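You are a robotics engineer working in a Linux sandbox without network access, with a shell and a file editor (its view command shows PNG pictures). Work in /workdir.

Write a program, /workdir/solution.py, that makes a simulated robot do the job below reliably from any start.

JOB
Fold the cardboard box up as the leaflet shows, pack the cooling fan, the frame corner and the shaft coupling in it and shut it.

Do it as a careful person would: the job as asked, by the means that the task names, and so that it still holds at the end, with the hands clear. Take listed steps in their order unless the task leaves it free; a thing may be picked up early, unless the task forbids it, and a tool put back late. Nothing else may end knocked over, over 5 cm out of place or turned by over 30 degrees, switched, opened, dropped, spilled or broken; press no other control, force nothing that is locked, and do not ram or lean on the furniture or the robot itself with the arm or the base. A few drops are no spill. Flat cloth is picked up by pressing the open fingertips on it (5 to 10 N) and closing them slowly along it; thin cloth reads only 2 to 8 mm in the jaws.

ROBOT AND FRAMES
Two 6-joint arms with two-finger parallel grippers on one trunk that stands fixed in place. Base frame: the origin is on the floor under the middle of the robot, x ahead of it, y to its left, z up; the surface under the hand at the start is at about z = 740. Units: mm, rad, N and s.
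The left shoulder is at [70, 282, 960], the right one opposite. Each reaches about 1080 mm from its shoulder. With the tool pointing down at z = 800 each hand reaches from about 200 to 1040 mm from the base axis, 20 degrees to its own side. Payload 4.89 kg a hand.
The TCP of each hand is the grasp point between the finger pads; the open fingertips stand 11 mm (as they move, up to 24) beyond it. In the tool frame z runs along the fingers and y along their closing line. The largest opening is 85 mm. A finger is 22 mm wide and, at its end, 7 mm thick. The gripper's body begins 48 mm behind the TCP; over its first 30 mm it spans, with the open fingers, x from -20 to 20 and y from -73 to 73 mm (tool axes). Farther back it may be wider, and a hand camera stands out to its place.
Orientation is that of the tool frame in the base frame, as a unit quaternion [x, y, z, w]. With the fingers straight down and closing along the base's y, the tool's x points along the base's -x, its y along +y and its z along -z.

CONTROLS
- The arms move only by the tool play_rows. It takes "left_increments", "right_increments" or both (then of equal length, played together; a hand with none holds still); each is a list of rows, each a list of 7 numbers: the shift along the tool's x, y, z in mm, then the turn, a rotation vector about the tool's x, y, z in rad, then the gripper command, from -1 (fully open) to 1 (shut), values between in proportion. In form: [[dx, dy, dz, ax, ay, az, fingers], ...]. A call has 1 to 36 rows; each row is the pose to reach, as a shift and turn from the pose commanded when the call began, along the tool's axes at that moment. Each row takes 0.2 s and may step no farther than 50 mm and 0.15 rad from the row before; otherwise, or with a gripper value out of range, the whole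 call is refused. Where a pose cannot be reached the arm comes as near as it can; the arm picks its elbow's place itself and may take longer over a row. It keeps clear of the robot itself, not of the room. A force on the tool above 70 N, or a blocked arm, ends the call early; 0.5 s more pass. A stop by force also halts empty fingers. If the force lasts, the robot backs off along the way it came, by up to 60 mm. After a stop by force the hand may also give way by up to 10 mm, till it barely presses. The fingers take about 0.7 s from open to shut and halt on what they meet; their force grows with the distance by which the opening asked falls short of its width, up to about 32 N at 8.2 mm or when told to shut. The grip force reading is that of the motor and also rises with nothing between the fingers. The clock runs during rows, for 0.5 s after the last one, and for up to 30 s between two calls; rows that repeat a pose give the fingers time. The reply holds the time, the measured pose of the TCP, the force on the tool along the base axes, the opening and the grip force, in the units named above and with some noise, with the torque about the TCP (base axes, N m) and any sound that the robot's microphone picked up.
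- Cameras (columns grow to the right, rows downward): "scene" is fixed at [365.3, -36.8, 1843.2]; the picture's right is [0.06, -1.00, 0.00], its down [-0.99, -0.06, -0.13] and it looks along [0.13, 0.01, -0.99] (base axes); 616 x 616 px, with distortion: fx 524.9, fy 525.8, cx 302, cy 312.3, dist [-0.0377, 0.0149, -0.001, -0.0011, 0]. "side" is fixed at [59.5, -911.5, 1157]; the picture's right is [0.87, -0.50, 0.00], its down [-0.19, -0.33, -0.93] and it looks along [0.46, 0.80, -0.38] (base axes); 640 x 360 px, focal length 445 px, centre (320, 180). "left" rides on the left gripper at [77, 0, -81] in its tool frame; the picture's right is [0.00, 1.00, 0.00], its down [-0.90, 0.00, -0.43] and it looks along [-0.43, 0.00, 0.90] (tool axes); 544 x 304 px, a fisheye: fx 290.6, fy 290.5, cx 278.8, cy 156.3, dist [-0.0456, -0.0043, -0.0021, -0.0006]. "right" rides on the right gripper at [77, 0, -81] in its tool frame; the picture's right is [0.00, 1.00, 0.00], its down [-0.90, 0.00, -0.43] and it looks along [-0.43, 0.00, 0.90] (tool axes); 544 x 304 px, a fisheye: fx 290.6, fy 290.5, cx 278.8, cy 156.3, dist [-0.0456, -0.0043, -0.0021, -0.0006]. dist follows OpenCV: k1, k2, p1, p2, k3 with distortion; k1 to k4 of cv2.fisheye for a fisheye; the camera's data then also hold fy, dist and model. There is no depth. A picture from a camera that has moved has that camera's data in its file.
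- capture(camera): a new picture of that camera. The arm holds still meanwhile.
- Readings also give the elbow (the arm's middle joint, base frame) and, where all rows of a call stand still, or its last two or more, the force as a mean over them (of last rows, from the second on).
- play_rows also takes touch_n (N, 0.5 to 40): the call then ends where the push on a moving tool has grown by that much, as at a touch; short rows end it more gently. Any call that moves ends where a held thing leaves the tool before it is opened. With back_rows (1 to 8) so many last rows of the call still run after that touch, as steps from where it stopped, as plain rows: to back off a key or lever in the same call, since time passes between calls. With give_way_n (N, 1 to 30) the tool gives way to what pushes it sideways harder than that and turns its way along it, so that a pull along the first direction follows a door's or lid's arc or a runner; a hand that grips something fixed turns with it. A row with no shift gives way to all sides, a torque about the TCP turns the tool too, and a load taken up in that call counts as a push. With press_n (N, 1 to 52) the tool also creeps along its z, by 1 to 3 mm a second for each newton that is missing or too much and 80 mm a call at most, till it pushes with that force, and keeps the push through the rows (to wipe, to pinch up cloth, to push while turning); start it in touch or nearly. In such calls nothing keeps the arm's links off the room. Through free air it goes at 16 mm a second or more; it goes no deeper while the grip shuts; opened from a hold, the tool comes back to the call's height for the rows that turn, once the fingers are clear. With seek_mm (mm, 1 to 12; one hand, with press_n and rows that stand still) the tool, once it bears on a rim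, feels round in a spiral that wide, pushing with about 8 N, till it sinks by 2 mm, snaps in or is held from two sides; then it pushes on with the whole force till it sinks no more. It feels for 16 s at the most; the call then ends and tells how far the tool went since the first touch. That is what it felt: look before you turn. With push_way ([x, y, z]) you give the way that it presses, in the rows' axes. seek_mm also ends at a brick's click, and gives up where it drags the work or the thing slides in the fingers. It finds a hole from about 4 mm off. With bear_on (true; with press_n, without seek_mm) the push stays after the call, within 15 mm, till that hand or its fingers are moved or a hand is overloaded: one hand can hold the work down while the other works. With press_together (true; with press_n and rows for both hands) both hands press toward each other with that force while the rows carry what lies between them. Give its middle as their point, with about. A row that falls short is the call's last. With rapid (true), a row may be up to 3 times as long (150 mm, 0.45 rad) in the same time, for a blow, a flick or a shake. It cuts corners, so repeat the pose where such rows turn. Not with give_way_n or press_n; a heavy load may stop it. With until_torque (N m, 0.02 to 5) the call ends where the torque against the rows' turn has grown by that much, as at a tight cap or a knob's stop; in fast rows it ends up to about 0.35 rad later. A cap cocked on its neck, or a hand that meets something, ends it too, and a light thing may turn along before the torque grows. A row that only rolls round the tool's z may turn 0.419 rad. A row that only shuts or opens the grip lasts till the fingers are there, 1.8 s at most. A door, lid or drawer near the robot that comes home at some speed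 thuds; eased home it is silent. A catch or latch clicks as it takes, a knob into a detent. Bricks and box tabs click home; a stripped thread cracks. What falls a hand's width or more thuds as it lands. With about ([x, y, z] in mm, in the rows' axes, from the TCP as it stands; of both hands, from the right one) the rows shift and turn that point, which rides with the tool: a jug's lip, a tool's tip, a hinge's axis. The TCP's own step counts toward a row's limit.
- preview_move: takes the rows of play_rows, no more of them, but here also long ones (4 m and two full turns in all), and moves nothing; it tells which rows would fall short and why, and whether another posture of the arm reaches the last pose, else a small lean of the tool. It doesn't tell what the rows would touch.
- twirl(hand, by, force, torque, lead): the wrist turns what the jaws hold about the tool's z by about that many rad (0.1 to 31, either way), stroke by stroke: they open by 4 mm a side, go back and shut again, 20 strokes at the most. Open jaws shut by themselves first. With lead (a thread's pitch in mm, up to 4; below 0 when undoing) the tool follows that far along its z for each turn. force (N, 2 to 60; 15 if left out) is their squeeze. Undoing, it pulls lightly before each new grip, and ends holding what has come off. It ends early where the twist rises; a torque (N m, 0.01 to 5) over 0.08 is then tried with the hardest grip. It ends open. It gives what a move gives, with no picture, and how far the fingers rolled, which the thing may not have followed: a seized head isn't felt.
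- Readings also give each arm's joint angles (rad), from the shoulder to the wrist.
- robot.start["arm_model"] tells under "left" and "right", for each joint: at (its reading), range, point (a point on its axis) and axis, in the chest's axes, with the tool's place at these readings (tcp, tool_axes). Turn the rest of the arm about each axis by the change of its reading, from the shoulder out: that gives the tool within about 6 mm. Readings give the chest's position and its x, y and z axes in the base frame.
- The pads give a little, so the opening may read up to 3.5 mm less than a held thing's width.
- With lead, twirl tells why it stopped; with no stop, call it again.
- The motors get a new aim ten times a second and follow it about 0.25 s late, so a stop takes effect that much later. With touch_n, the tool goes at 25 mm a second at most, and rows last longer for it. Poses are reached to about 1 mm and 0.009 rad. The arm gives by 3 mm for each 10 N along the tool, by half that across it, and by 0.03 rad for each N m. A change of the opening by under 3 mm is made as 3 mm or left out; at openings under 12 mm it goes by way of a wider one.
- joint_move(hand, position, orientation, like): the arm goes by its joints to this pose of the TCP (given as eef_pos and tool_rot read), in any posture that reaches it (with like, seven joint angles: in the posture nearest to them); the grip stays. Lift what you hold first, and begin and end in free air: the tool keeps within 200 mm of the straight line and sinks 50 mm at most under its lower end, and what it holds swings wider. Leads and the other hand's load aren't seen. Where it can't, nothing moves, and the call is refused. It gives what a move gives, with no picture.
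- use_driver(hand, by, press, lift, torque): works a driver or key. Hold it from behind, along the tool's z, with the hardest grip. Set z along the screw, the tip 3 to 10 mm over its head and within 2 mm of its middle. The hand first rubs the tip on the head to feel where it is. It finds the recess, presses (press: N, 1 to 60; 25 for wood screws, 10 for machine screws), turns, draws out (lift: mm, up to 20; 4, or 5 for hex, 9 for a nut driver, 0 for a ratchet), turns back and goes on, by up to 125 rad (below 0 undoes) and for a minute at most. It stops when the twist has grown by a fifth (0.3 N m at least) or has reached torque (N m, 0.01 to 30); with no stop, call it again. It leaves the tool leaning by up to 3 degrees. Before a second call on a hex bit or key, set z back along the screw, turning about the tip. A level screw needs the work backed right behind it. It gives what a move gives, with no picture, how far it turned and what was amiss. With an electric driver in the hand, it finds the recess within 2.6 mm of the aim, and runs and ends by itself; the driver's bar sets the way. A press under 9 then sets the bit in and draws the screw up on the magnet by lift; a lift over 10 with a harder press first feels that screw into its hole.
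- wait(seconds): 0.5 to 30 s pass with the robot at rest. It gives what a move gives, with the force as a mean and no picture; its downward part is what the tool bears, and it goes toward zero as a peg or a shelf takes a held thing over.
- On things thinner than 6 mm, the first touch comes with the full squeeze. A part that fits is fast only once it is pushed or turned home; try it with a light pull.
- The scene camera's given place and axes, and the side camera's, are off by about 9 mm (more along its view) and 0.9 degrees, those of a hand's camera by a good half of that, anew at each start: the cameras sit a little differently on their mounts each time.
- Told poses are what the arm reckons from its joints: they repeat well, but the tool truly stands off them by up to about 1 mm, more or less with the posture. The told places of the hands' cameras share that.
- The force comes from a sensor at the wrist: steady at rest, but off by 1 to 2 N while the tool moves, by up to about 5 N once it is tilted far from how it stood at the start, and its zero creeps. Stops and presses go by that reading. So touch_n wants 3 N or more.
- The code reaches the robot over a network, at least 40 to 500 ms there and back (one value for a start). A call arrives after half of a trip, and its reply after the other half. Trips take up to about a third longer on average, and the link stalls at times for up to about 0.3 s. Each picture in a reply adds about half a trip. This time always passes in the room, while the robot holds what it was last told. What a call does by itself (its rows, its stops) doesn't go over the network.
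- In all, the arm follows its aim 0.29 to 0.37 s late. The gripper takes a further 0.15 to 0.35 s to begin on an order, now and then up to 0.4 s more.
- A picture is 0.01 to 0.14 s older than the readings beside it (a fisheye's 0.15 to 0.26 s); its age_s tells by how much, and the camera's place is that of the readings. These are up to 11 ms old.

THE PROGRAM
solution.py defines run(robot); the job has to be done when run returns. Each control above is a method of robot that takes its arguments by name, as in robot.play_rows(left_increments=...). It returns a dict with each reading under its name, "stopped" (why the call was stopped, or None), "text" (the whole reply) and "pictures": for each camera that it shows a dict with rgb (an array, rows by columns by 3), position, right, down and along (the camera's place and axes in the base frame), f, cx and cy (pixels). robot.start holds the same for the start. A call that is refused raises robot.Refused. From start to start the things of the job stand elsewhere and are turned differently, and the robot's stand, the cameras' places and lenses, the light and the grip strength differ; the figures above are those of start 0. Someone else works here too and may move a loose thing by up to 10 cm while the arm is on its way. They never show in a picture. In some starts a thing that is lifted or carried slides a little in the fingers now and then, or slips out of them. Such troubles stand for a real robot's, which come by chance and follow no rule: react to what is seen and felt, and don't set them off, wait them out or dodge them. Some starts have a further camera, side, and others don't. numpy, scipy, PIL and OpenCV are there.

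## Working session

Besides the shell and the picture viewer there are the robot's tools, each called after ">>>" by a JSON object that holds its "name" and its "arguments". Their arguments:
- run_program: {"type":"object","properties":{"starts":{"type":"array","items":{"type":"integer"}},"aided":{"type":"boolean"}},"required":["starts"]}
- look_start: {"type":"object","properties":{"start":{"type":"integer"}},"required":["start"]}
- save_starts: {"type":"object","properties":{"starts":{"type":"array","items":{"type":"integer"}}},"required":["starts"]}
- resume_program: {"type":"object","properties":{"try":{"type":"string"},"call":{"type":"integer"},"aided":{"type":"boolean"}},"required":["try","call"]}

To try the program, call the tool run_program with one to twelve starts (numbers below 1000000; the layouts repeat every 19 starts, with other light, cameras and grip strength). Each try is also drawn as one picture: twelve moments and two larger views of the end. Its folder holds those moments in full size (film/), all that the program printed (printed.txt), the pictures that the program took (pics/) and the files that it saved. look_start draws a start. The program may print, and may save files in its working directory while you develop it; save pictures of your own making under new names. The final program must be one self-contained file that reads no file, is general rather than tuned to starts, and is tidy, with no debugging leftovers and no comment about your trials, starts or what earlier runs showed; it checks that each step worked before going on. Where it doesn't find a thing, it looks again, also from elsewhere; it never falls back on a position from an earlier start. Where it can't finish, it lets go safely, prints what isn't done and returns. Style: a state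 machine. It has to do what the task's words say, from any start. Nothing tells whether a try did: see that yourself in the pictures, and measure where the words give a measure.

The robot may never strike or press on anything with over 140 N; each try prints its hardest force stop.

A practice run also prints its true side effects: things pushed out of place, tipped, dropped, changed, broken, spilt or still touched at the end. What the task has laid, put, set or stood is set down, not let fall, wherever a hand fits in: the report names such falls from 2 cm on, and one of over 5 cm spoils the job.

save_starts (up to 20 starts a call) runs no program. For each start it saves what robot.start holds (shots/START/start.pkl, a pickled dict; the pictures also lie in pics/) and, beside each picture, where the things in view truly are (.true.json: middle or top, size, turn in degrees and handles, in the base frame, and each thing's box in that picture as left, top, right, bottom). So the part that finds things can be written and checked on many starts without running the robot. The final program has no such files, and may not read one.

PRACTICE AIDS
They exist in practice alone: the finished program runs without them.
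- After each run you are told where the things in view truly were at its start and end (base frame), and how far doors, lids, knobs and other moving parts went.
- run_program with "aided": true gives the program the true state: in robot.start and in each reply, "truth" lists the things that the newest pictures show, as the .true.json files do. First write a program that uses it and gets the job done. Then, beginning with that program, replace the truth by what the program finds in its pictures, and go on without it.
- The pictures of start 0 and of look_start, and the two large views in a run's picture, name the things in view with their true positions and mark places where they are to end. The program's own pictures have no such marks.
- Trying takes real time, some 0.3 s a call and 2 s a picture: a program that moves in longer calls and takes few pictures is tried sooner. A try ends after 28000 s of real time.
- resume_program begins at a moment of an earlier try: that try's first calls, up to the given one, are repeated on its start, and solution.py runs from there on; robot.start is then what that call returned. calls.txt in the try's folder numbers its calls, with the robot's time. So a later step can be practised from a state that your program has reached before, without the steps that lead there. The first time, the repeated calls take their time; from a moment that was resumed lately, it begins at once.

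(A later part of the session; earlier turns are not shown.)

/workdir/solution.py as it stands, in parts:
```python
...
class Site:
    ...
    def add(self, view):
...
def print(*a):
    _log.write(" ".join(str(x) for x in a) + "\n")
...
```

```bash
cd /workdir && grep -v "^    #" runs/069_start210/log.txt | cut -c1-170 | grep -v sight | head -110
```

```text
== BACK_EARS #0 142s pics 0 F.side=88 N.side=87 F.back ear=-39 N.back ear=-39 F.front ear=-39 N.front ear=-39
  #8 160s fit r q0.89 [89.] [ 484.4 -124.2   -0.6] moved [ 0.3 -0.2 -0. ] err [ 0.4  1.8 -0.6]   0.1s
TEST took far back ear at -30
BACK_EARS: test ear loss
  #17 187s fit l+r q0.80 [75. 84.] [ 483.8 -123.9   -0.6] moved [-0.5  0.3  0. ] err [-0.2  2.1 -0.6]   0.1s
== BACK_EARS #17 187s pics 3 
  #23 200s fit r q0.79 [79.] [ 484.3 -124.1   -0.6] moved [ 0.5 -0.2 -0.1] err [ 0.3  1.9 -0.6]   0.1s
TEST took far back ear at 5
TEST took near back ear at -30
BACK_EARS: test ear loss
  #40 254s fit l+r q0.83 [81. 84.] [ 484.2 -123.9   -0.3] moved [-0.1  0.2  0.3] err [ 0.2  2.1 -0.3] {'near side': 86}  0.1s
== BACK_EARS #40 254s pics 6 
  #46 267s fit r q0.82 [82.] [ 484.7 -124.2   -0.4] moved [ 0.5 -0.3 -0.1] err [ 0.7  1.8 -0.4]   0.1s
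TEST took near back ear at 5
  #57 300s fit r q0.89 [89.] [ 484.6 -123.8   -0.6] moved [-0.1  0.4 -0.2] err [0.6 1.2 0.4]   0.1s
== FRONT_EARS #57 300s pics 8 
  #65 318s fit l q0.78 [78.] [ 483.4 -123.1   -0.6] moved [-1.2  0.7  0. ] err [-0.6  1.9  0.4]   0.1s
TEST took far front ear at -30
FRONT_EARS: test ear loss
  #74 345s fit l+r q0.84 [83. 85.] [ 484.1 -123.4   -0.5] moved [ 0.7 -0.3  0.1] err [ 0.1  2.6 -0.5]   0.1s
== FRONT_EARS #74 345s pics 11 
  #80 357s fit l q0.75 [75.] [ 483.8 -123.2   -0.5] moved [-0.3  0.3 -0. ] err [-0.2  2.8 -0.5]   0.1s
  #80 357s fit l q0.75 [75.] [ 483.8 -123.2   -0.5] moved [-0.3 -3.7 -0. ] err [-0.2  2.8 -0.5]   0.1s
TEST took far front ear at 40
TEST took near front ear at -30
FRONT_EARS: test ear loss
  #103 428s fit l+r q0.85 [83. 87.] [ 484.1 -122.7   -0.1] moved [0.3 0.5 0.4] err [ 0.1  2.3 -0.1]   0.1s
== FRONT_EARS #103 428s pics 14 
  #109 440s fit l q0.79 [79.] [ 483.6 -122.5   -0.2] moved [-0.6  0.2 -0.1] err [-0.4  2.5 -0.2] {'near side': 85}  0.1s
TEST took near front ear at 40
  #124 482s fit l q0.85 [85.] [ 483.8 -121.    -0.7] moved [ 0.3  1.6 -0.5] err [-0.2  3.   0.3]   0.1s
== FRONT_WALL #124 482s pics 16 
  #127 485s fit l q0.82 [82.] [ 484.  -121.    -0.7] moved [0.2 0.  0. ] err [-0.   3.   0.3]   0.1s
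  #137 510s fit l q0.82 [82.] [ 484.2 -121.    -0.5] moved [ 0.2 -0.   0.2] err [-0.8  3.  -0.5]   0.1s
== INNER_WALL #137 510s pics 18 
  #151 555s fit l q0.71 [71.] [ 484.5 -118.2   -0.1] moved [0.3 2.8 0.4] err [-0.5  2.8 -0.1]   0.1s
  #151 555s fit l q0.71 [71.] [ 484.5 -118.2   -0.1] moved [ 0.3 -1.2  0.4] err [-0.5  2.8 -0.1]   0.1s
  #157 568s fit l q0.73 [73.] [ 485.3 -118.8   -0.2] moved [ 0.8 -0.6 -0.1] err [ 0.3  3.2 -0.2]   0.1s
  #157 568s fit l q0.73 [73.] [ 485.3 -118.8   -0.2] moved [ 0.8 -0.6 -0.1] err [ 0.3  3.2 -0.2]   0.1s
== BACK_WALL #157 568s pics 20 
  #162 577s fit l+r q0.93 [92. 94.] [ 484.8 -121.9   -0.2] moved [-0.5 -3.1 -0. ] err [ 0.8  1.1 -0.2]   0.1s
TEST lost at row 8 {'name': 'cardboard box', 'centre': [482.0, -147.0, 741.0], 'size': [193.0, 163.0, 3.0], 'yaw': 179.0, 'tilt': 0, 'foot_top_z': [740.0, 743.0]} {'name'
BACK_WALL: test loss
  #173 604s fit l+r q0.60 [47. 70.] [ 483.9 -148.9   -1. ] moved [ -1.  -27.   -0.8] err [ 1.9 -1.9  0. ] {'far side': 94, 'front': 85}  0.2s
  #173 604s fit l+r q0.92 [91. 92.] [ 483.3 -145.5   -0.8] moved [ 2.4  0.4 -0.6] err [1.3 1.5 0.2]   0.1s
== BACK_WALL #173 604s pics 25 
  #176 604s fit l+r q0.92 [90. 93.] [ 483.2 -145.5   -0.8] moved [-0.1  0.   0. ] err [1.2 1.5 0.2]   0.2s
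TEST lost at row 14 {'name': 'cardboard box', 'centre': [482.0, -180.0, 741.0], 'size': [193.0, 163.0, 3.0], 'yaw': 178.0, 'tilt': 0, 'foot_top_z': [740.0, 743.0]} {'name
BACK_WALL: test loss
  #187 634s fit l+r q0.86 [79. 89.] [ 483.2 -179.2   -1.9] moved [  0.1 -33.7  -1.1] err [1.2 0.8 0.1] {'back': 18}  0.2s
== BACK_WALL #187 634s pics 30 
  #191 637s fit l+r q0.91 [89. 93.] [ 482.3 -179.1   -1.7] moved [-0.9  0.1  0.2] err [0.3 0.9 0.3] {'back': 18}  0.2s
TEST lost at row 21 {'name': 'cardboard box', 'centre': [485.0, -185.0, 744.0], 'size': [193.0, 163.0, 3.0], 'yaw': 177.0, 'tilt': 2, 'foot_top_z': [740.0, 748.0]} {'name
BACK_WALL: test loss
  #202 670s fit l+r q0.89 [86. 91.] [ 485.3 -183.8   -2.6] moved [ 3.  -4.8 -0.9] err [0.3 1.2 0.4] {'back': 27}  0.2s
== BACK_WALL #202 670s pics 35 
  #205 670s fit l+r q0.89 [86. 90.] [ 485.2 -183.8   -2.6] moved [-0.1  0.   0. ] err [0.2 1.2 0.4] {'back': 27}  0.2s
  #217 712s fit l+r q0.89 [87. 90.] [ 486.7 -183.4   -2.5] moved [1.5 0.5 0.1] err [ 0.7  0.6 -0.5]   0.1s
== FAR_WING #217 712s pics 39 
  #223 726s fit r q0.71 [71.] [ 486.7 -184.2   -2.5] moved [-0.  -0.8  0. ] err [ 0.7 14.8 -0.5]   0.1s
  #223 726s fit r q0.69 [69.] [ 486.7 -184.2   -2.5] moved [ 0.   3.2 -0. ] err [ 0.7 14.8 -0.5]   0.1s
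  #233 757s fit r q0.70 [70.] [ 487.2 -184.7   -2.6] moved [ 0.6 -0.5 -0.1] err [ 1.2 15.3  0.4] {'far wing': 90}  0.1s
  #233 757s fit r q0.74 [74.] [ 487.2 -184.6   -2.6] moved [ 0.5  7.5 -0.1] err [ 1.2 15.4  0.4] {'far wing': 90}  0.2s
== FLAP #233 757s pics 41 
  #244 782s fit r q0.74 [74.] [ 487.2 -185.    -2.5] moved [ 0.  -0.3  0.1] err [ 0.2 15.   0.5]   0.2s
  #244 782s fit r q0.69 [69.] [ 487.7 -185.9   -2.7] moved [ 0.5  6.7 -0.1] err [ 0.7 14.1  0.3] {'flap': 55}  0.2s
== NEAR_WING #244 782s pics 42 
  #248 789s fit l+r q0.82 [80. 84.] [ 487.1 -182.2   -2.6] moved [-0.1  2.8 -0.1] err [ 1.1 14.8  0.4]   0.2s
  plan NEAR_WING from [ 487.1 -182.2   -2.6] margin [-75.6] to [ 570.  -242.2    0. ] work [20.8] body [31.1] 1 previews 0.4s
  #259 821s fit l+r q0.77 [83. 72.] [ 570.5 -238.8   -0.4] moved [ 0.5  3.  -0.2] err [ 0.5  2.2 -0.4]   0.2s
  #264 834s fit r q0.71 [71.] [ 570.  -240.5   -0.2] moved [-0.5 -1.8  0.2] err [-0.  15.5 -0.2]   0.2s
  #264 834s fit r q0.65 [65.] [ 570.2 -240.6   -0.2] moved [-0.3  6.2  0.2] err [ 0.2 15.4 -0.2]   0.2s
  #274 865s fit r q0.70 [70.] [ 570.7 -241.7   -0.3] moved [ 0.7 -1.1 -0.1] err [-0.3 15.3 -0.3]   0.2s
  #274 865s fit r q0.60 [60.] [ 570.4 -241.9   -0.2] moved [ 8.4 10.7 -3. ] err [-0.6 15.1 -0.2] {'front': 94}  0.2s
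== STAND #274 865s pics 48 
  #278 872s fit l+r q0.71 [74. 68.] [ 570.6 -238.4   -0.5] moved [-0.1  3.3 -0.2] err [ 0.6 14.6 -0.5]   0.2s
  #278 872s fit l+r q0.69 [73. 67.] [ 570.6 -238.3   -0.5] moved [ 3.9 -4.7 -0.2] err [ 0.6 14.7 -0.5]   0.2s
  #278 872s fit l+r q0.30 [17. 40.] [ 574.4 -255.2   -3. ] moved [-0.3  2.5  0.3] err [ 4.4 -2.2 -3. ] {'far side': 84, 'front': 80, 'back': 25}  0.2s
  #288 903s fit l+r q0.77 [81. 74.] [ 572.2 -235.8   -1.4] moved [ 1.6  2.6 -0.9] err [ 1.2  3.2 -0.4]   0.2s
== PACK #290 907s pics 53 
PACK: stopped in row 8 (left hand): the held thing left the tool; the commanded pose is now the measured one
  #306 939s fit l+r q0.77 [76. 77.] [ 572.2 -236.1   -1.4] moved [ 0.  -0.4 -0. ] err [ 1.2  2.9 -0.4]   0.2s
== PACK #306 939s pics 57 
  #320 968s fit r q0.86 [86.] [ 573.9 -236.2   -2. ] moved [ 1.6 -0.  -0.6] err [ 2.9  2.8 -1. ]   0.1s
== PACK #326 982s pics 62 
  #338 1011s fit r q0.70 [70.] [ 573.7 -235.9   -2. ] moved [-0.2  0.3  0. ] err [ 2.7  3.1 -1. ]   0.1s
  #338 1011s fit r q0.71 [71.] [ 573.6 -236.2   -1.9] moved [11.7 16.   0.1] err [ 2.6  2.8 -0.9]   0.2s
== PACK #344 1025s pics 66 
  #356 1053s fit r q0.66 [66.] [ 571.6 -236.4   -1.1] moved [-2.  -0.2  0.8] err [ 0.6  2.6 -0.1]   0.1s
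  #356 1053s fit r q0.66 [66.] [ 571.6 -236.5   -1.1] moved [10.1 15.7  0.8] err [ 0.6  2.5 -0.1]   0.2s
== SHUT #362 1067s pics 70 
  #366 1070s fit l+r q0.75 [77. 74.] [ 572.2 -236.1   -1.3] moved [ 0.6  0.4 -0.2] err [ 1.2  2.9 -0.3]   0.1s
  #381 1110s fit l+r q0.79 [87. 74.] [ 575.1 -238.7   -1.3] moved [ 2.9 -2.6  0. ] err [ 4.1 -4.7 -0.3] {'far side': 95, 'front': 82}  0.2s
The box is folded, packed and shut.
== end #381 1110s pics 74 {'BACK_EARS0': 2, 'FRONT_EARS0': 2, 'BACK_WALL0': 3, 'PACK0': 1}
```

```bash
cd /workdir && cat src/p1.py src/p2.py src/p3.py src/p4.py > solution.py && python3 -m py_compile solution.py && awk 'length>120' solution.py | head && wc -l solution.py && (python3 -m pyflakes solution.py 2>&1 | head); mkdir -p bak/src_070 && cp src/*.py bak/src_070/ && cp solution.py bak/solution_070.py; diff bak/solution_062.py solution.py
```

```text
1656 solution.py
python3.13: No module named pyflakes
878c878
< TIPPING_GRIP = To(np.array([FLOOR_X, 25, 35]), lean(YY, 30) @ CROSS["right"])
---
> TIPPING_GRIP = To(np.array([FLOOR_X, 25, 26]), lean(YY, 30) @ CROSS["right"])
1098a1099,1100
>         if self.state is State.BACK_WALL and self.setbacks():
>             return [{**self.shape, "back": angle} for angle in (2, 10, 18, 26, 33)]
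1236a1239,1243
>     def pose_in_hand(self, taken, now):
>         """Where the box lies that a hand has taken at one pose and slid along to another."""
>         angle = self.pose[2] + np.degrees(Rotation.from_matrix(now.axes @ taken.axes.T).as_rotvec()[2])
>         return (*placed(self.pose, now.tip[:2]) - placed((0, 0, angle), taken.tip[:2]), angle)
> 
1251c1258
<         arms.travel({hand: [self.rise(hand), To(above, to.axes, 40), To(to.tip + ZZ * 33)]})
---
>         arms.travel({hand: [self.rise(hand), To(above, to.axes, 40), To(to.tip + ZZ * 42)]})
1254a1262,1271
>     def move_by_wall(self, hand, *path, **options):
>         """Moves the hand that has a wall of the box, which must stay between its fingers."""
>         self.arms.move(hand, *path, carrying=True, **options)
>         self.arms.check_grip(hand, 1.5, 14, "wall")
> 
>     def lower_floor(self, hand, grip, tilt):
>         """Lowers the tipped floor till it meets the table: sooner, if the wall has slid in the fingers."""
>         arc = [tipped(grip, angle) for angle in np.linspace(tilt, 0, 9)[1:]]
>         self.move_by_wall(hand, *arc, REST, exact=False, touch_n=10)
> 
1272c1289
<             arms.move(hand, *[tipped(grip, angle) for angle in np.linspace(tilt, 0, 9)[1:]], exact=False)
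---
>             self.lower_floor(hand, grip, tilt)
1274,1275c1291,1295
<         arms.move(hand, *self.slide_path(grip, place), REST, exact=False)
<         self.set_pose(place)
---
>         taken = arms.now(hand)
>         try:
>             self.move_by_wall(hand, *self.slide_path(taken, place), REST, exact=False)
>         finally:
>             self.set_pose(self.pose_in_hand(taken, arms.now(hand)))
1331a1352,1363
>     def take_ear(self, hand, sx, name):
>         """Grips an ear and gives its angle.  An earlier attempt may have left it anywhere on its arc."""
>         arms, sy = self.arms, SIDE[hand]
>         for angle in (-30, 5, 40, 75):
>             arms.travel({hand: [ear_pose(sx, sy, angle, 45, 100), ear_pose(sx, sy, angle, 45, 68)]})
>             if not arms.move(hand, ear_pose(sx, sy, angle, 45), touch_n=5):
>                 arms.move(hand, To(width=0), REST, To(rows=2))
>                 if 1.2 <= arms.width(hand) <= 7:
>                     return angle
>             arms.move(hand, To(width=45), REST, ear_pose(sx, sy, angle, 45, 100))
>         raise Trouble(f"the {name} is not felt")
> 
1340,1343c1372
<             start = max(self.shape[name], -30)
<             arms.travel({hand: [ear_pose(sx, sy, start, 45, 100), ear_pose(sx, sy, start, 45, 68)]})
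<             arms.lower(hand, ear_pose(sx, sy, start, 45))
<             arms.grip(hand, 1.2, 7, name)
---
>             start = self.take_ear(hand, sx, name)
1428c1457,1459
<         arms.move(hand, *arc[1:], To(rows=15), *arc[-2::-1], REST)
---
>         self.move_by_wall(hand, *arc[1:], To(rows=15))
>         self.move_by_wall(hand, *arc[-2:7:-1])
>         self.lower_floor(hand, TIPPING_GRIP, 36)
```

```bash
cd /workdir && python3 - <<'E'
import ast,re
src=open('solution.py').read()
t=ast.parse(src)
names=set()
for n in ast.walk(t):
    if isinstance(n,(ast.FunctionDef,ast.ClassDef)): names.add(n.name)
for n in t.body:
    if isinstance(n,ast.Assign):
        for x in n.targets:
            for y in ast.walk(x):
                if isinstance(y,ast.Name): names.add(y.id)
    if isinstance(n,(ast.Import,ast.ImportFrom)):
        for a in n.names: names.add((a.asname or a.name).split('.')[0])
for n in sorted(names):
    c=len(re.findall(r'\b'+re.escape(n)+r'\b',src))
    if c<2: print('unused?',n)
E
grep -n "open(\|VERBOSE\|truth\|pickle\|TODO\|debug" solution.py; grep -n "print(" solution.py
```

```text
1012:                print(f"{self.state.name}: {trouble}")
1017:                    print("Not done:", ", ".join(left))
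1019:        print("The box is folded, packed and shut.")
1034:                print(f"While letting go: {trouble}")
```

>>> {"name": "run_program", "arguments": {"starts": [400,401,402,403,404,405,406,407,408,409,410,411]}}

```text
start 400: the program ran to its end; ended at 693 s after 294 calls; force stops 0; side effects: none; picture: runs/070_start400/film.png
truly, at the start (base frame, mm): cardboard box middle [445.0, -116.0, 741.0], turned -160.0 degrees; cooling fan middle [613.0, 142.0, 758.0], turned -131.0 degrees; cardboard box inside top [446.0, -117.0, 743.0], turned -160.0 degrees; frame corner middle [554.0, 204.0, 762.0], turned -145.0 degrees; shaft coupling middle [496.0, 266.0, 763.0], turned -137.0 degrees; spares board middle [554.0, 204.0, 744.0], turned -137.0 degrees; cardboard box leaflet middle [807.0, -177.0, 873.0], turned -74.0 degrees; cardboard box left back ear middle [599.0, -174.0, 741.0], turned to 0.0 degrees (shut 90.0, open 0.0); cardboard box left side middle [562.0, -73.0, 741.0], turned to 0.0 degrees (shut 90.0, open 0.0); cardboard box left lid wing middle [626.0, -280.0, 741.0], turned to 0.0 degrees (shut 90.0, open 0.0); cardboard box back wall middle [483.0, -218.0, 741.0], turned to -0.0 degrees (shut 90.0, open 0.0); cardboard box lid middle [518.0, -316.0, 741.0], turned to 0.0 degrees (shut 90.0, open 0.0); cardboard box left front ear middle [525.0, 28.0, 741.0], turned to -0.0 degrees (shut 90.0, open 0.0); cardboard box lid flap middle [552.0, -409.0, 741.0], turned to 0.0 degrees (shut 90.0, open 0.0); cardboard box front wall middle [408.0, -13.0, 741.0], turned to -0.0 degrees (shut 90.0, open 0.0); cardboard box right back ear middle [366.0, -259.0, 741.0], turned to 0.0 degrees (shut 90.0, open 0.0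)
truly, at the end (base frame, mm): cardboard box middle [570.0, -231.0, 741.0], turned 179.0 degrees; cooling fan middle [621.0, -235.0, 753.0], turned -92.0 degrees; cardboard box inside top [570.0, -233.0, 743.0], turned 179.0 degrees; frame corner middle [569.0, -252.0, 757.0], turned -92.0 degrees; shaft coupling middle [517.0, -233.0, 758.0], turned -139.0 degrees; cardboard box wall top middle [570.0, -152.0, 796.0], turned to 91.3 degrees (shut 90.0, open 0.0); cardboard box lid middle [570.0, -238.0, 797.0], turned to 91.8 degrees (shut 90.0, open 0.0); cardboard box lid flap middle [570.0, -161.0, 775.0], turned to 87.9 degrees (shut 90.0, open 0.0); cardboard box right front ear middle [503.0, -152.0, 769.0], turned to 89.6 degrees (shut 90.0, open 0.0); cardboard box front wall middle [570.0, -149.0, 769.0], turned to 89.5 degrees (shut 90.0, open 0.0); cardboard box inner wall middle [570.0, -156.0, 769.0], turned to 87.9 degrees (shut 90.0, open 0.0); cardboard box right lid wing middle [478.0, -234.0, 776.0], turned to 92.0 degrees (shut 90.0, open 0.0); cardboard box right side middle [473.0, -230.0, 769.0], turned to 89.5 degrees (shut 90.0, open 0.0); cardboard box left front ear middle [638.0, -153.0, 769.0], turned to 89.6 degrees (shut 90.0, open 0.0); cardboard box left lid wing middle [660.0, -235.0, 776.0], turned to 92.9 degrees (shut 90.0, open 0.0); cardboard box left side middle [666.0, -232.0, 769.0], turned to 89.9 degrees (shut 90.0, open 0.0)
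truly, parts that move: cardboard box left back ear turns from 90 (shut) to 0 (open) degrees: 0 at the start, -56.1 to 156.4 on the way, 89.5 at the end; cardboard box left side turns from 90 (shut) to 0 (open) degrees: 0 at the start, 0 to 152.2 on the way, 89.9 at the end; cardboard box left lid wing turns from 90 (shut) to 0 (open) degrees: 0 at the start, 0 to 93.9 on the way, 92.9 at the end; cardboard box back wall turns from 90 (shut) to 0 (open) degrees: -0 at the start, -0 to 90.5 on the way, 87.7 at the end; cardboard box lid turns from 90 (shut) to 0 (open) degrees: 0 at the start, -1.2 to 91.8 on the way, 91.8 at the end; cardboard box left front ear turns from 90 (shut) to 0 (open) degrees: -0 at the start, -56.1 to 156.2 on the way, 89.6 at the end; cardboard box lid flap turns from 90 (shut) to 0 (open) degrees: 0 at the start, 0 to 106 on the way, 87.9 at the end; cardboard box front wall turns from 90 (shut) to 0 (open) degrees: -0 at the start, -0 to 90.5 on the way, 89.5 at the end
The box is folded, packed and shut.

start 401: the program ran to its end; ended at 661 s after 280 calls; force stops 0; side effects: none; picture: runs/070_start401/film.png
truly, at the start (base frame, mm): cardboard box middle [429.0, -149.0, 741.0], turned -154.0 degrees; cooling fan middle [625.0, 177.0, 758.0], turned -108.0 degrees; cardboard box inside top [430.0, -151.0, 743.0], turned -154.0 degrees; frame corner middle [547.0, 212.0, 762.0], turned -122.0 degrees; shaft coupling middle [470.0, 247.0, 763.0], turned -114.0 degrees; cardboard box left lid wing middle [627.0, -293.0, 741.0], turned to 0.0 degrees (shut 90.0, open 0.0); cardboard box left back ear middle [588.0, -190.0, 741.0], turned to 0.0 degrees (shut 90.0, open 0.0); cardboard box lid middle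 [524.0, -340.0, 741.0], turned to 0.0 degrees (shut 90.0, open 0.0); spares board middle [547.0, 212.0, 744.0], turned -114.0 degrees; cardboard box leaflet middle [846.0, -54.0, 873.0], turned -102.0 degrees; cardboard box back wall middle [478.0, -247.0, 741.0], turned to -0.0 degrees (shut 90.0, open 0.0); cardboard box left side middle [540.0, -94.0, 741.0], turned to 0.0 degrees (shut 90.0, open 0.0); cardboard box lid flap middle [568.0, -429.0, 741.0], turned to 0.0 degrees (shut 90.0, open 0.0); trial print middle [1030.0, 350.0, 785.0], turned -76.0 degrees; printed cone middle [1010.0, 430.0, 775.0], turned -90.0 degrees; cardboard box right lid wing middle [424.0, -394.0, 741.0], turned to 0.0 degrees (shut 90.0, open 0.0)
truly, at the end (base frame, mm): cardboard box middle [576.0, -187.0, 741.0], turned -179.0 degrees; cooling fan middle [629.0, -190.0, 753.0], turned -94.0 degrees; cardboard box inside top [576.0, -189.0, 743.0], turned -179.0 degrees; frame corner middle [576.0, -207.0, 757.0], turned -91.0 degrees; shaft coupling middle [522.0, -190.0, 758.0], turned -114.0 degrees; cardboard box wall top middle [575.0, -108.0, 796.0], turned to 92.4 degrees (shut 90.0, open 0.0); cardboard box lid middle [576.0, -194.0, 797.0], turned to 92.1 degrees (shut 90.0, open 0.0); cardboard box lid flap middle [575.0, -117.0, 774.0], turned to 87.6 degrees (shut 90.0, open 0.0); cardboard box right front ear middle [507.0, -109.0, 769.0], turned to 89.6 degrees (shut 90.0, open 0.0); cardboard box front wall middle [575.0, -105.0, 769.0], turned to 89.5 degrees (shut 90.0, open 0.0); cardboard box inner wall middle [575.0, -112.0, 769.0], turned to 86.8 degrees (shut 90.0, open 0.0); cardboard box right lid wing middle [484.0, -192.0, 776.0], turned to 92.4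 degrees (shut 90.0, open 0.0); cardboard box left front ear middle [642.0, -108.0, 769.0], turned to 89.6 degrees (shut 90.0, open 0.0); cardboard box right side middle [479.0, -188.0, 769.0], turned to 89.6 degrees (shut 90.0, open 0.0); cardboard box left lid wing middle [667.0, -189.0, 776.0], turned to 92.9 degrees (shut 90.0, open 0.0); cardboard box left side middle [672.0, -186.0, 769.0], turned to 89.9 degrees (shut 90.0, open 0.0)
truly, parts that move: cardboard box left lid wing turns from 90 (shut) to 0 (open) degrees: 0 at the start, 0 to 93.9 on the way, 92.9 at the end; cardboard box left back ear turns from 90 (shut) to 0 (open) degrees: 0 at the start, -58.2 to 156.6 on the way, 89.5 at the end; cardboard box lid turns from 90 (shut) to 0 (open) degrees: 0 at the start, -0.8 to 92.1 on the way, 92.1 at the end; cardboard box back wall turns from 90 (shut) to 0 (open) degrees: -0 at the start, -0 to 90.5 on the way, 87.7 at the end; cardboard box left side turns from 90 (shut) to 0 (open) degrees: 0 at the start, 0 to 153.1 on the way, 89.9 at the end; cardboard box lid flap turns from 90 (shut) to 0 (open) degrees: 0 at the start, 0 to 108.5 on the way, 87.6 at the end; cardboard box right lid wing turns from 90 (shut) to 0 (open) degrees: 0 at the start, 0 to 93.5 on the way, 92.4 at the end; cardboard box front wall turns from 90 (shut) to 0 (open) degrees: -0 at the start, -0 to 90.5 on the way, 89.5 at the end
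The box is folded, packed and shut.

start 402: the program ran to its end; ended at 738 s after 307 calls; force stops 0; side effects: none; picture: runs/070_start402/film.png
truly, at the start (base frame, mm): cardboard box middle [506.0, -252.0, 741.0], turned -158.0 degrees; cooling fan middle [594.0, 83.0, 758.0], turned -142.0 degrees; cardboard box inside top [507.0, -254.0, 743.0], turned -158.0 degrees; frame corner middle [549.0, 155.0, 762.0], turned -156.0 degrees; shaft coupling middle [504.0, 228.0, 763.0], turned -148.0 degrees; cardboard box front wall middle [466.0, -151.0, 741.0], turned to -0.0 degrees (shut 90.0, open 0.0); cardboard box left side middle [621.0, -206.0, 741.0], turned to 0.0 degrees (shut 90.0, open 0.0); cardboard box wall top middle [454.0, -122.0, 741.0], turned to -0.0 degrees (shut 90.0, open 0.0); cardboard box back wall middle [547.0, -354.0, 741.0], turned to -0.0 degrees (shut 90.0, open 0.0); cardboard box left front ear middle [581.0, -106.0, 741.0], turned to -0.0 degrees (shut 90.0, open 0.0); cardboard box right side middle [391.0, -298.0, 741.0], turned to 0.0 degrees (shut 90.0, open 0.0); cardboard box inner wall middle [443.0, -94.0, 741.0], turned to -0.0 degrees (shut 90.0, open 0.0); cardboard box right front ear middle [351.0, -198.0, 741.0], turned to -0.0 degrees (shut 90.0, open 0.0); cardboard box left back ear middle [661.0, -306.0, 741.0], turned to 0.0 degrees (shut 90.0, open 0.0); spares board middle [549.0, 155.0, 744.0], turned -148.0 degrees; cardboard box right back ear middle [431.0, -398.0, 741.0], turned to 0.0 degrees (shut 90.0, open 0.0)
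truly, at the end (base frame, mm): cardboard box middle [569.0, -235.0, 741.0], turned 180.0 degrees; cooling fan middle [621.0, -241.0, 753.0], turned -92.0 degrees; cardboard box inside top [569.0, -237.0, 743.0], turned 180.0 degrees; frame corner middle [565.0, -258.0, 757.0], turned -92.0 degrees; shaft coupling middle [514.0, -241.0, 758.0], turned -150.0 degrees; cardboard box wall top middle [570.0, -157.0, 796.0], turned to 93.7 degrees (shut 90.0, open 0.0); cardboard box lid middle [569.0, -242.0, 798.0], turned to 91.0 degrees (shut 90.0, open 0.0); cardboard box lid flap middle [570.0, -165.0, 777.0], turned to 88.5 degrees (shut 90.0, open 0.0); cardboard box right front ear middle [503.0, -156.0, 769.0], turned to 89.6 degrees (shut 90.0, open 0.0); cardboard box front wall middle [570.0, -153.0, 769.0], turned to 89.5 degrees (shut 90.0, open 0.0); cardboard box inner wall middle [570.0, -161.0, 769.0], turned to 85.6 degrees (shut 90.0, open 0.0); cardboard box right lid wing middle [478.0, -238.0, 777.0], turned to 92.1 degrees (shut 90.0, open 0.0); cardboard box right side middle [473.0, -234.0, 769.0], turned to 89.6 degrees (shut 90.0, open 0.0); cardboard box left front ear middle [637.0, -157.0, 769.0], turned to 89.6 degrees (shut 90.0, open 0.0); cardboard box left lid wing middle [660.0, -239.0, 777.0], turned to 92.8 degrees (shut 90.0, open 0.0); cardboard box left side middle [666.0, -236.0, 769.0], turned to 89.8 degrees (shut 90.0, open 0.0)
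truly, parts that move: cardboard box front wall turns from 90 (shut) to 0 (open) degrees: -0 at the start, -0 to 90.5 on the way, 89.5 at the end; cardboard box left side turns from 90 (shut) to 0 (open) degrees: 0 at the start, 0 to 153 on the way, 89.8 at the end; cardboard box wall top turns from 90 (shut) to 0 (open) degrees: -0 at the start, -0.1 to 98 on the way, 93.7 at the end; cardboard box back wall turns from 90 (shut) to 0 (open) degrees: -0 at the start, -0.1 to 90.5 on the way, 87.6 at the end; cardboard box left front ear turns from 90 (shut) to 0 (open) degrees: -0 at the start, -58.3 to 156.2 on the way, 89.6 at the end; cardboard box right side turns from 90 (shut) to 0 (open) degrees: 0 at the start, 0 to 149.2 on the way, 89.6 at the end; cardboard box inner wall turns from 90 (shut) to 0 (open) degrees: -0 at the start, -0 to 108.9 on the way, 85.6 at the end; cardboard box right front ear turns from 90 (shut) to 0 (open) degrees: -0 at the start, -47.3 to 156.8 on the way, 89.6 at the end
The box is folded, packed and shut.

start 403: the program ran to its end; ended at 745 s after 275 calls; force stops 0; side effects: none; picture: runs/070_start403/film.png
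truly, at the start (base frame, mm): cardboard box middle [482.0, -260.0, 741.0], turned 160.0 degrees; cooling fan middle [554.0, 134.0, 758.0], turned 171.0 degrees; cardboard box inside top [482.0, -261.0, 743.0], turned 160.0 degrees; frame corner middle [575.0, 216.0, 762.0], turned 157.0 degrees; shaft coupling middle [597.0, 299.0, 763.0], turned 165.0 degrees; cardboard box front wall middle [521.0, -157.0, 741.0], turned to -0.0 degrees (shut 90.0, open 0.0); spares board middle [575.0, 216.0, 744.0], turned 165.0 degrees; cardboard box wall top middle [531.0, -128.0, 741.0], turned to -0.0 degrees (shut 90.0, open 0.0); cardboard box inner wall middle [542.0, -100.0, 741.0], turned to 0.0 degrees (shut 90.0, open 0.0); cardboard box left front ear middle [636.0, -202.0, 741.0], turned to -0.0 degrees (shut 90.0, open 0.0); cardboard box left side middle [599.0, -303.0, 741.0], turned to -0.0 degrees (shut 90.0, open 0.0); cardboard box right front ear middle [404.0, -116.0, 741.0], turned to -0.0 degrees (shut 90.0, open 0.0); cardboard box right side middle [366.0, -216.0, 741.0], turned to -0.0 degrees (shut 90.0, open 0.0); cardboard box back wall middle [444.0, -362.0, 741.0], turned to -0.0 degrees (shut 90.0, open 0.0); cardboard box left back ear middle [561.0, -404.0, 741.0], turned to 0.0 degrees (shut 90.0, open 0.0); cardboard box right back ear middle [329.0, -317.0, 741.0], turned to 0.0 degrees (shut 90.0, open 0.0)
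truly, at the end (base frame, mm): cardboard box middle [575.0, -238.0, 741.0], turned 179.0 degrees; cooling fan middle [627.0, -243.0, 753.0], turned 89.0 degrees; cardboard box inside top [575.0, -240.0, 743.0], turned 179.0 degrees; frame corner middle [577.0, -223.0, 757.0], turned 88.0 degrees; shaft coupling middle [522.0, -241.0, 758.0], turned 163.0 degrees; cardboard box wall top middle [577.0, -160.0, 796.0], turned to 93.8 degrees (shut 90.0, open 0.0); cardboard box lid middle [575.0, -246.0, 798.0], turned to 90.9 degrees (shut 90.0, open 0.0); cardboard box lid flap middle [576.0, -168.0, 777.0], turned to 88.6 degrees (shut 90.0, open 0.0); cardboard box right front ear middle [509.0, -159.0, 769.0], turned to 89.6 degrees (shut 90.0, open 0.0); cardboard box front wall middle [577.0, -157.0, 769.0], turned to 89.5 degrees (shut 90.0, open 0.0); cardboard box inner wall middle [577.0, -164.0, 769.0], turned to 85.5 degrees (shut 90.0, open 0.0); cardboard box right lid wing middle [484.0, -240.0, 777.0], turned to 92.1 degrees (shut 90.0, open 0.0); cardboard box right side middle [478.0, -236.0, 769.0], turned to 89.7 degrees (shut 90.0, open 0.0); cardboard box left front ear middle [644.0, -162.0, 769.0], turned to 89.6 degrees (shut 90.0, open 0.0); cardboard box left lid wing middle [666.0, -244.0, 777.0], turned to 92.8 degrees (shut 90.0, open 0.0); cardboard box left side middle [672.0, -241.0, 769.0], turned to 89.7 degrees (shut 90.0, open 0.0)
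truly, parts that move: cardboard box front wall turns from 90 (shut) to 0 (open) degrees: -0 at the start, -0 to 90.5 on the way, 89.5 at the end; cardboard box wall top turns from 90 (shut) to 0 (open) degrees: -0 at the start, -0 to 98.1 on the way, 93.8 at the end; cardboard box inner wall turns from 90 (shut) to 0 (open) degrees: 0 at the start, 0 to 108.5 on the way, 85.5 at the end; cardboard box left front ear turns from 90 (shut) to 0 (open) degrees: -0 at the start, -57.8 to 156.1 on the way, 89.6 at the end; cardboard box left side turns from 90 (shut) to 0 (open) degrees: -0 at the start, -0 to 152.8 on the way, 89.7 at the end; cardboard box right front ear turns from 90 (shut) to 0 (open) degrees: -0 at the start, -48.6 to 157.4 on the way, 89.6 at the end; cardboard box right side turns from 90 (shut) to 0 (open) degrees: -0 at the start, -0 to 149.5 on the way, 89.7 at the end; cardboard box back wall turns from 90 (shut) to 0 (open) degrees: -0 at the start, -0 to 90.5 on the way, 87.6 at the end
The box is folded, packed and shut.

start 404: the program ran to its end; ended at 744 s after 298 calls; force stops 0; side effects: none; picture: runs/070_start404/film.png
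truly, at the start (base frame, mm): cardboard box middle [472.0, -186.0, 741.0], turned 174.0 degrees; cooling fan middle [669.0, 101.0, 758.0], turned -134.0 degrees; cardboard box inside top [472.0, -188.0, 743.0], turned 174.0 degrees; frame corner middle [613.0, 166.0, 762.0], turned -148.0 degrees; shaft coupling middle [558.0, 231.0, 763.0], turned -140.0 degrees; cardboard box leaflet middle [812.0, -261.0, 873.0], turned -103.0 degrees; spares board middle [613.0, 166.0, 744.0], turned -140.0 degrees; cardboard box left back ear middle [584.0, -307.0, 741.0], turned to 0.0 degrees (shut 90.0, open 0.0); cardboard box left side middle [596.0, -200.0, 741.0], turned to 0.0 degrees (shut 90.0, open 0.0); cardboard box left front ear middle [608.0, -93.0, 741.0], turned to -0.0 degrees (shut 90.0, open 0.0); cardboard box left lid wing middle [561.0, -414.0, 741.0], turned to 0.0 degrees (shut 90.0, open 0.0); cardboard box back wall middle [460.0, -294.0, 741.0], turned to -0.0 degrees (shut 90.0, open 0.0); cardboard box lid middle [449.0, -398.0, 741.0], turned to 0.0 degrees (shut 90.0, open 0.0); cardboard box inner wall middle [492.0, -16.0, 741.0], turned to 0.0 degrees (shut 90.0, open 0.0); cardboard box front wall middle [485.0, -77.0, 741.0], turned to -0.0 degrees (shut 90.0, open 0.0); cardboard box wall top middle [488.0, -47.0, 741.0], turned to -0.0 degrees (shut 90.0, open 0.0)
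truly, at the end (base frame, mm): cardboard box middle [536.0, -51.0, 741.0], turned -180.0 degrees; cooling fan middle [587.0, -55.0, 753.0], turned -91.0 degrees; cardboard box inside top [536.0, -53.0, 743.0], turned -180.0 degrees; frame corner middle [532.0, -74.0, 757.0], turned -91.0 degrees; shaft coupling middle [484.0, -56.0, 758.0], turned -138.0 degrees; cardboard box wall top middle [536.0, 28.0, 797.0], turned to 89.0 degrees (shut 90.0, open 0.0); cardboard box lid middle [536.0, -58.0, 798.0], turned to 91.1 degrees (shut 90.0, open 0.0); cardboard box lid flap middle [536.0, 19.0, 777.0], turned to 88.5 degrees (shut 90.0, open 0.0); cardboard box right front ear middle [469.0, 27.0, 769.0], turned to 89.6 degrees (shut 90.0, open 0.0); cardboard box inner wall middle [536.0, 24.0, 770.0], turned to 90.2 degrees (shut 90.0, open 0.0); cardboard box front wall middle [536.0, 31.0, 769.0], turned to 89.5 degrees (shut 90.0, open 0.0); cardboard box right lid wing middle [445.0, -55.0, 777.0], turned to 92.5 degrees (shut 90.0, open 0.0); cardboard box right side middle [440.0, -51.0, 769.0], turned to 89.6 degrees (shut 90.0, open 0.0); cardboard box left front ear middle [603.0, 28.0, 769.0], turned to 89.6 degrees (shut 90.0, open 0.0); cardboard box left lid wing middle [627.0, -54.0, 777.0], turned to 93.0 degrees (shut 90.0, open 0.0); cardboard box left side middle [633.0, -51.0, 769.0], turned to 89.8 degrees (shut 90.0, open 0.0)
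truly, parts that move: cardboard box left back ear turns from 90 (shut) to 0 (open) degrees: 0 at the start, -60.2 to 157.4 on the way, 89.5 at the end; cardboard box left side turns from 90 (shut) to 0 (open) degrees: 0 at the start, 0 to 153.8 on the way, 89.8 at the end; cardboard box left front ear turns from 90 (shut) to 0 (open) degrees: -0 at the start, -60.3 to 156.7 on the way, 89.6 at the end; cardboard box left lid wing turns from 90 (shut) to 0 (open) degrees: 0 at the start, 0 to 93.9 on the way, 93 at the end; cardboard box back wall turns from 90 (shut) to 0 (open) degrees: -0 at the start, -0 to 90.5 on the way, 87.6 at the end; cardboard box lid turns from 90 (shut) to 0 (open) degrees: 0 at the start, -1.1 to 91.1 on the way, 91.1 at the end; cardboard box inner wall turns from 90 (shut) to 0 (open) degrees: 0 at the start, 0 to 109.8 on the way, 90.2 at the end; cardboard box front wall turns from 90 (shut) to 0 (open) degrees: -0 at the start, -0 to 90.4 on the way, 89.5 at the end
The box is folded, packed and shut.

start 405: the program ran to its end; ended at 741 s after 315 calls; force stops 0; side effects: none; picture: runs/070_start405/film.png
truly, at the start (base frame, mm): cardboard box middle [456.0, -87.0, 741.0], turned 150.0 degrees; cooling fan middle [491.0, 194.0, 758.0], turned -150.0 degrees; cardboard box inside top [456.0, -88.0, 743.0], turned 150.0 degrees; frame corner middle [455.0, 271.0, 762.0], turned -164.0 degrees; shaft coupling middle [420.0, 348.0, 763.0], turned -156.0 degrees; cardboard box front wall middle [511.0, 8.0, 741.0], turned to -0.0 degrees (shut 90.0, open 0.0); cardboard box wall top middle [526.0, 34.0, 741.0], turned to -0.0 degrees (shut 90.0, open 0.0); cardboard box left front ear middle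 [618.0, -56.0, 741.0], turned to -0.0 degrees (shut 90.0, open 0.0); cardboard box inner wall middle [542.0, 61.0, 741.0], turned to 0.0 degrees (shut 90.0, open 0.0); cardboard box leaflet middle [809.0, -44.0, 873.0], turned -96.0 degrees; cardboard box left side middle [564.0, -149.0, 741.0], turned to -0.0 degrees (shut 90.0, open 0.0); cardboard box right front ear middle [403.0, 68.0, 741.0], turned to -0.0 degrees (shut 90.0, open 0.0); cardboard box right side middle [349.0, -25.0, 741.0], turned to 0.0 degrees (shut 90.0, open 0.0); spares board middle [455.0, 271.0, 744.0], turned -156.0 degrees; cardboard box back wall middle [402.0, -182.0, 741.0], turned to -0.0 degrees (shut 90.0, open 0.0); cardboard box left back ear middle [510.0, -242.0, 741.0], turned to 0.0 degrees (shut 90.0, open 0.0)
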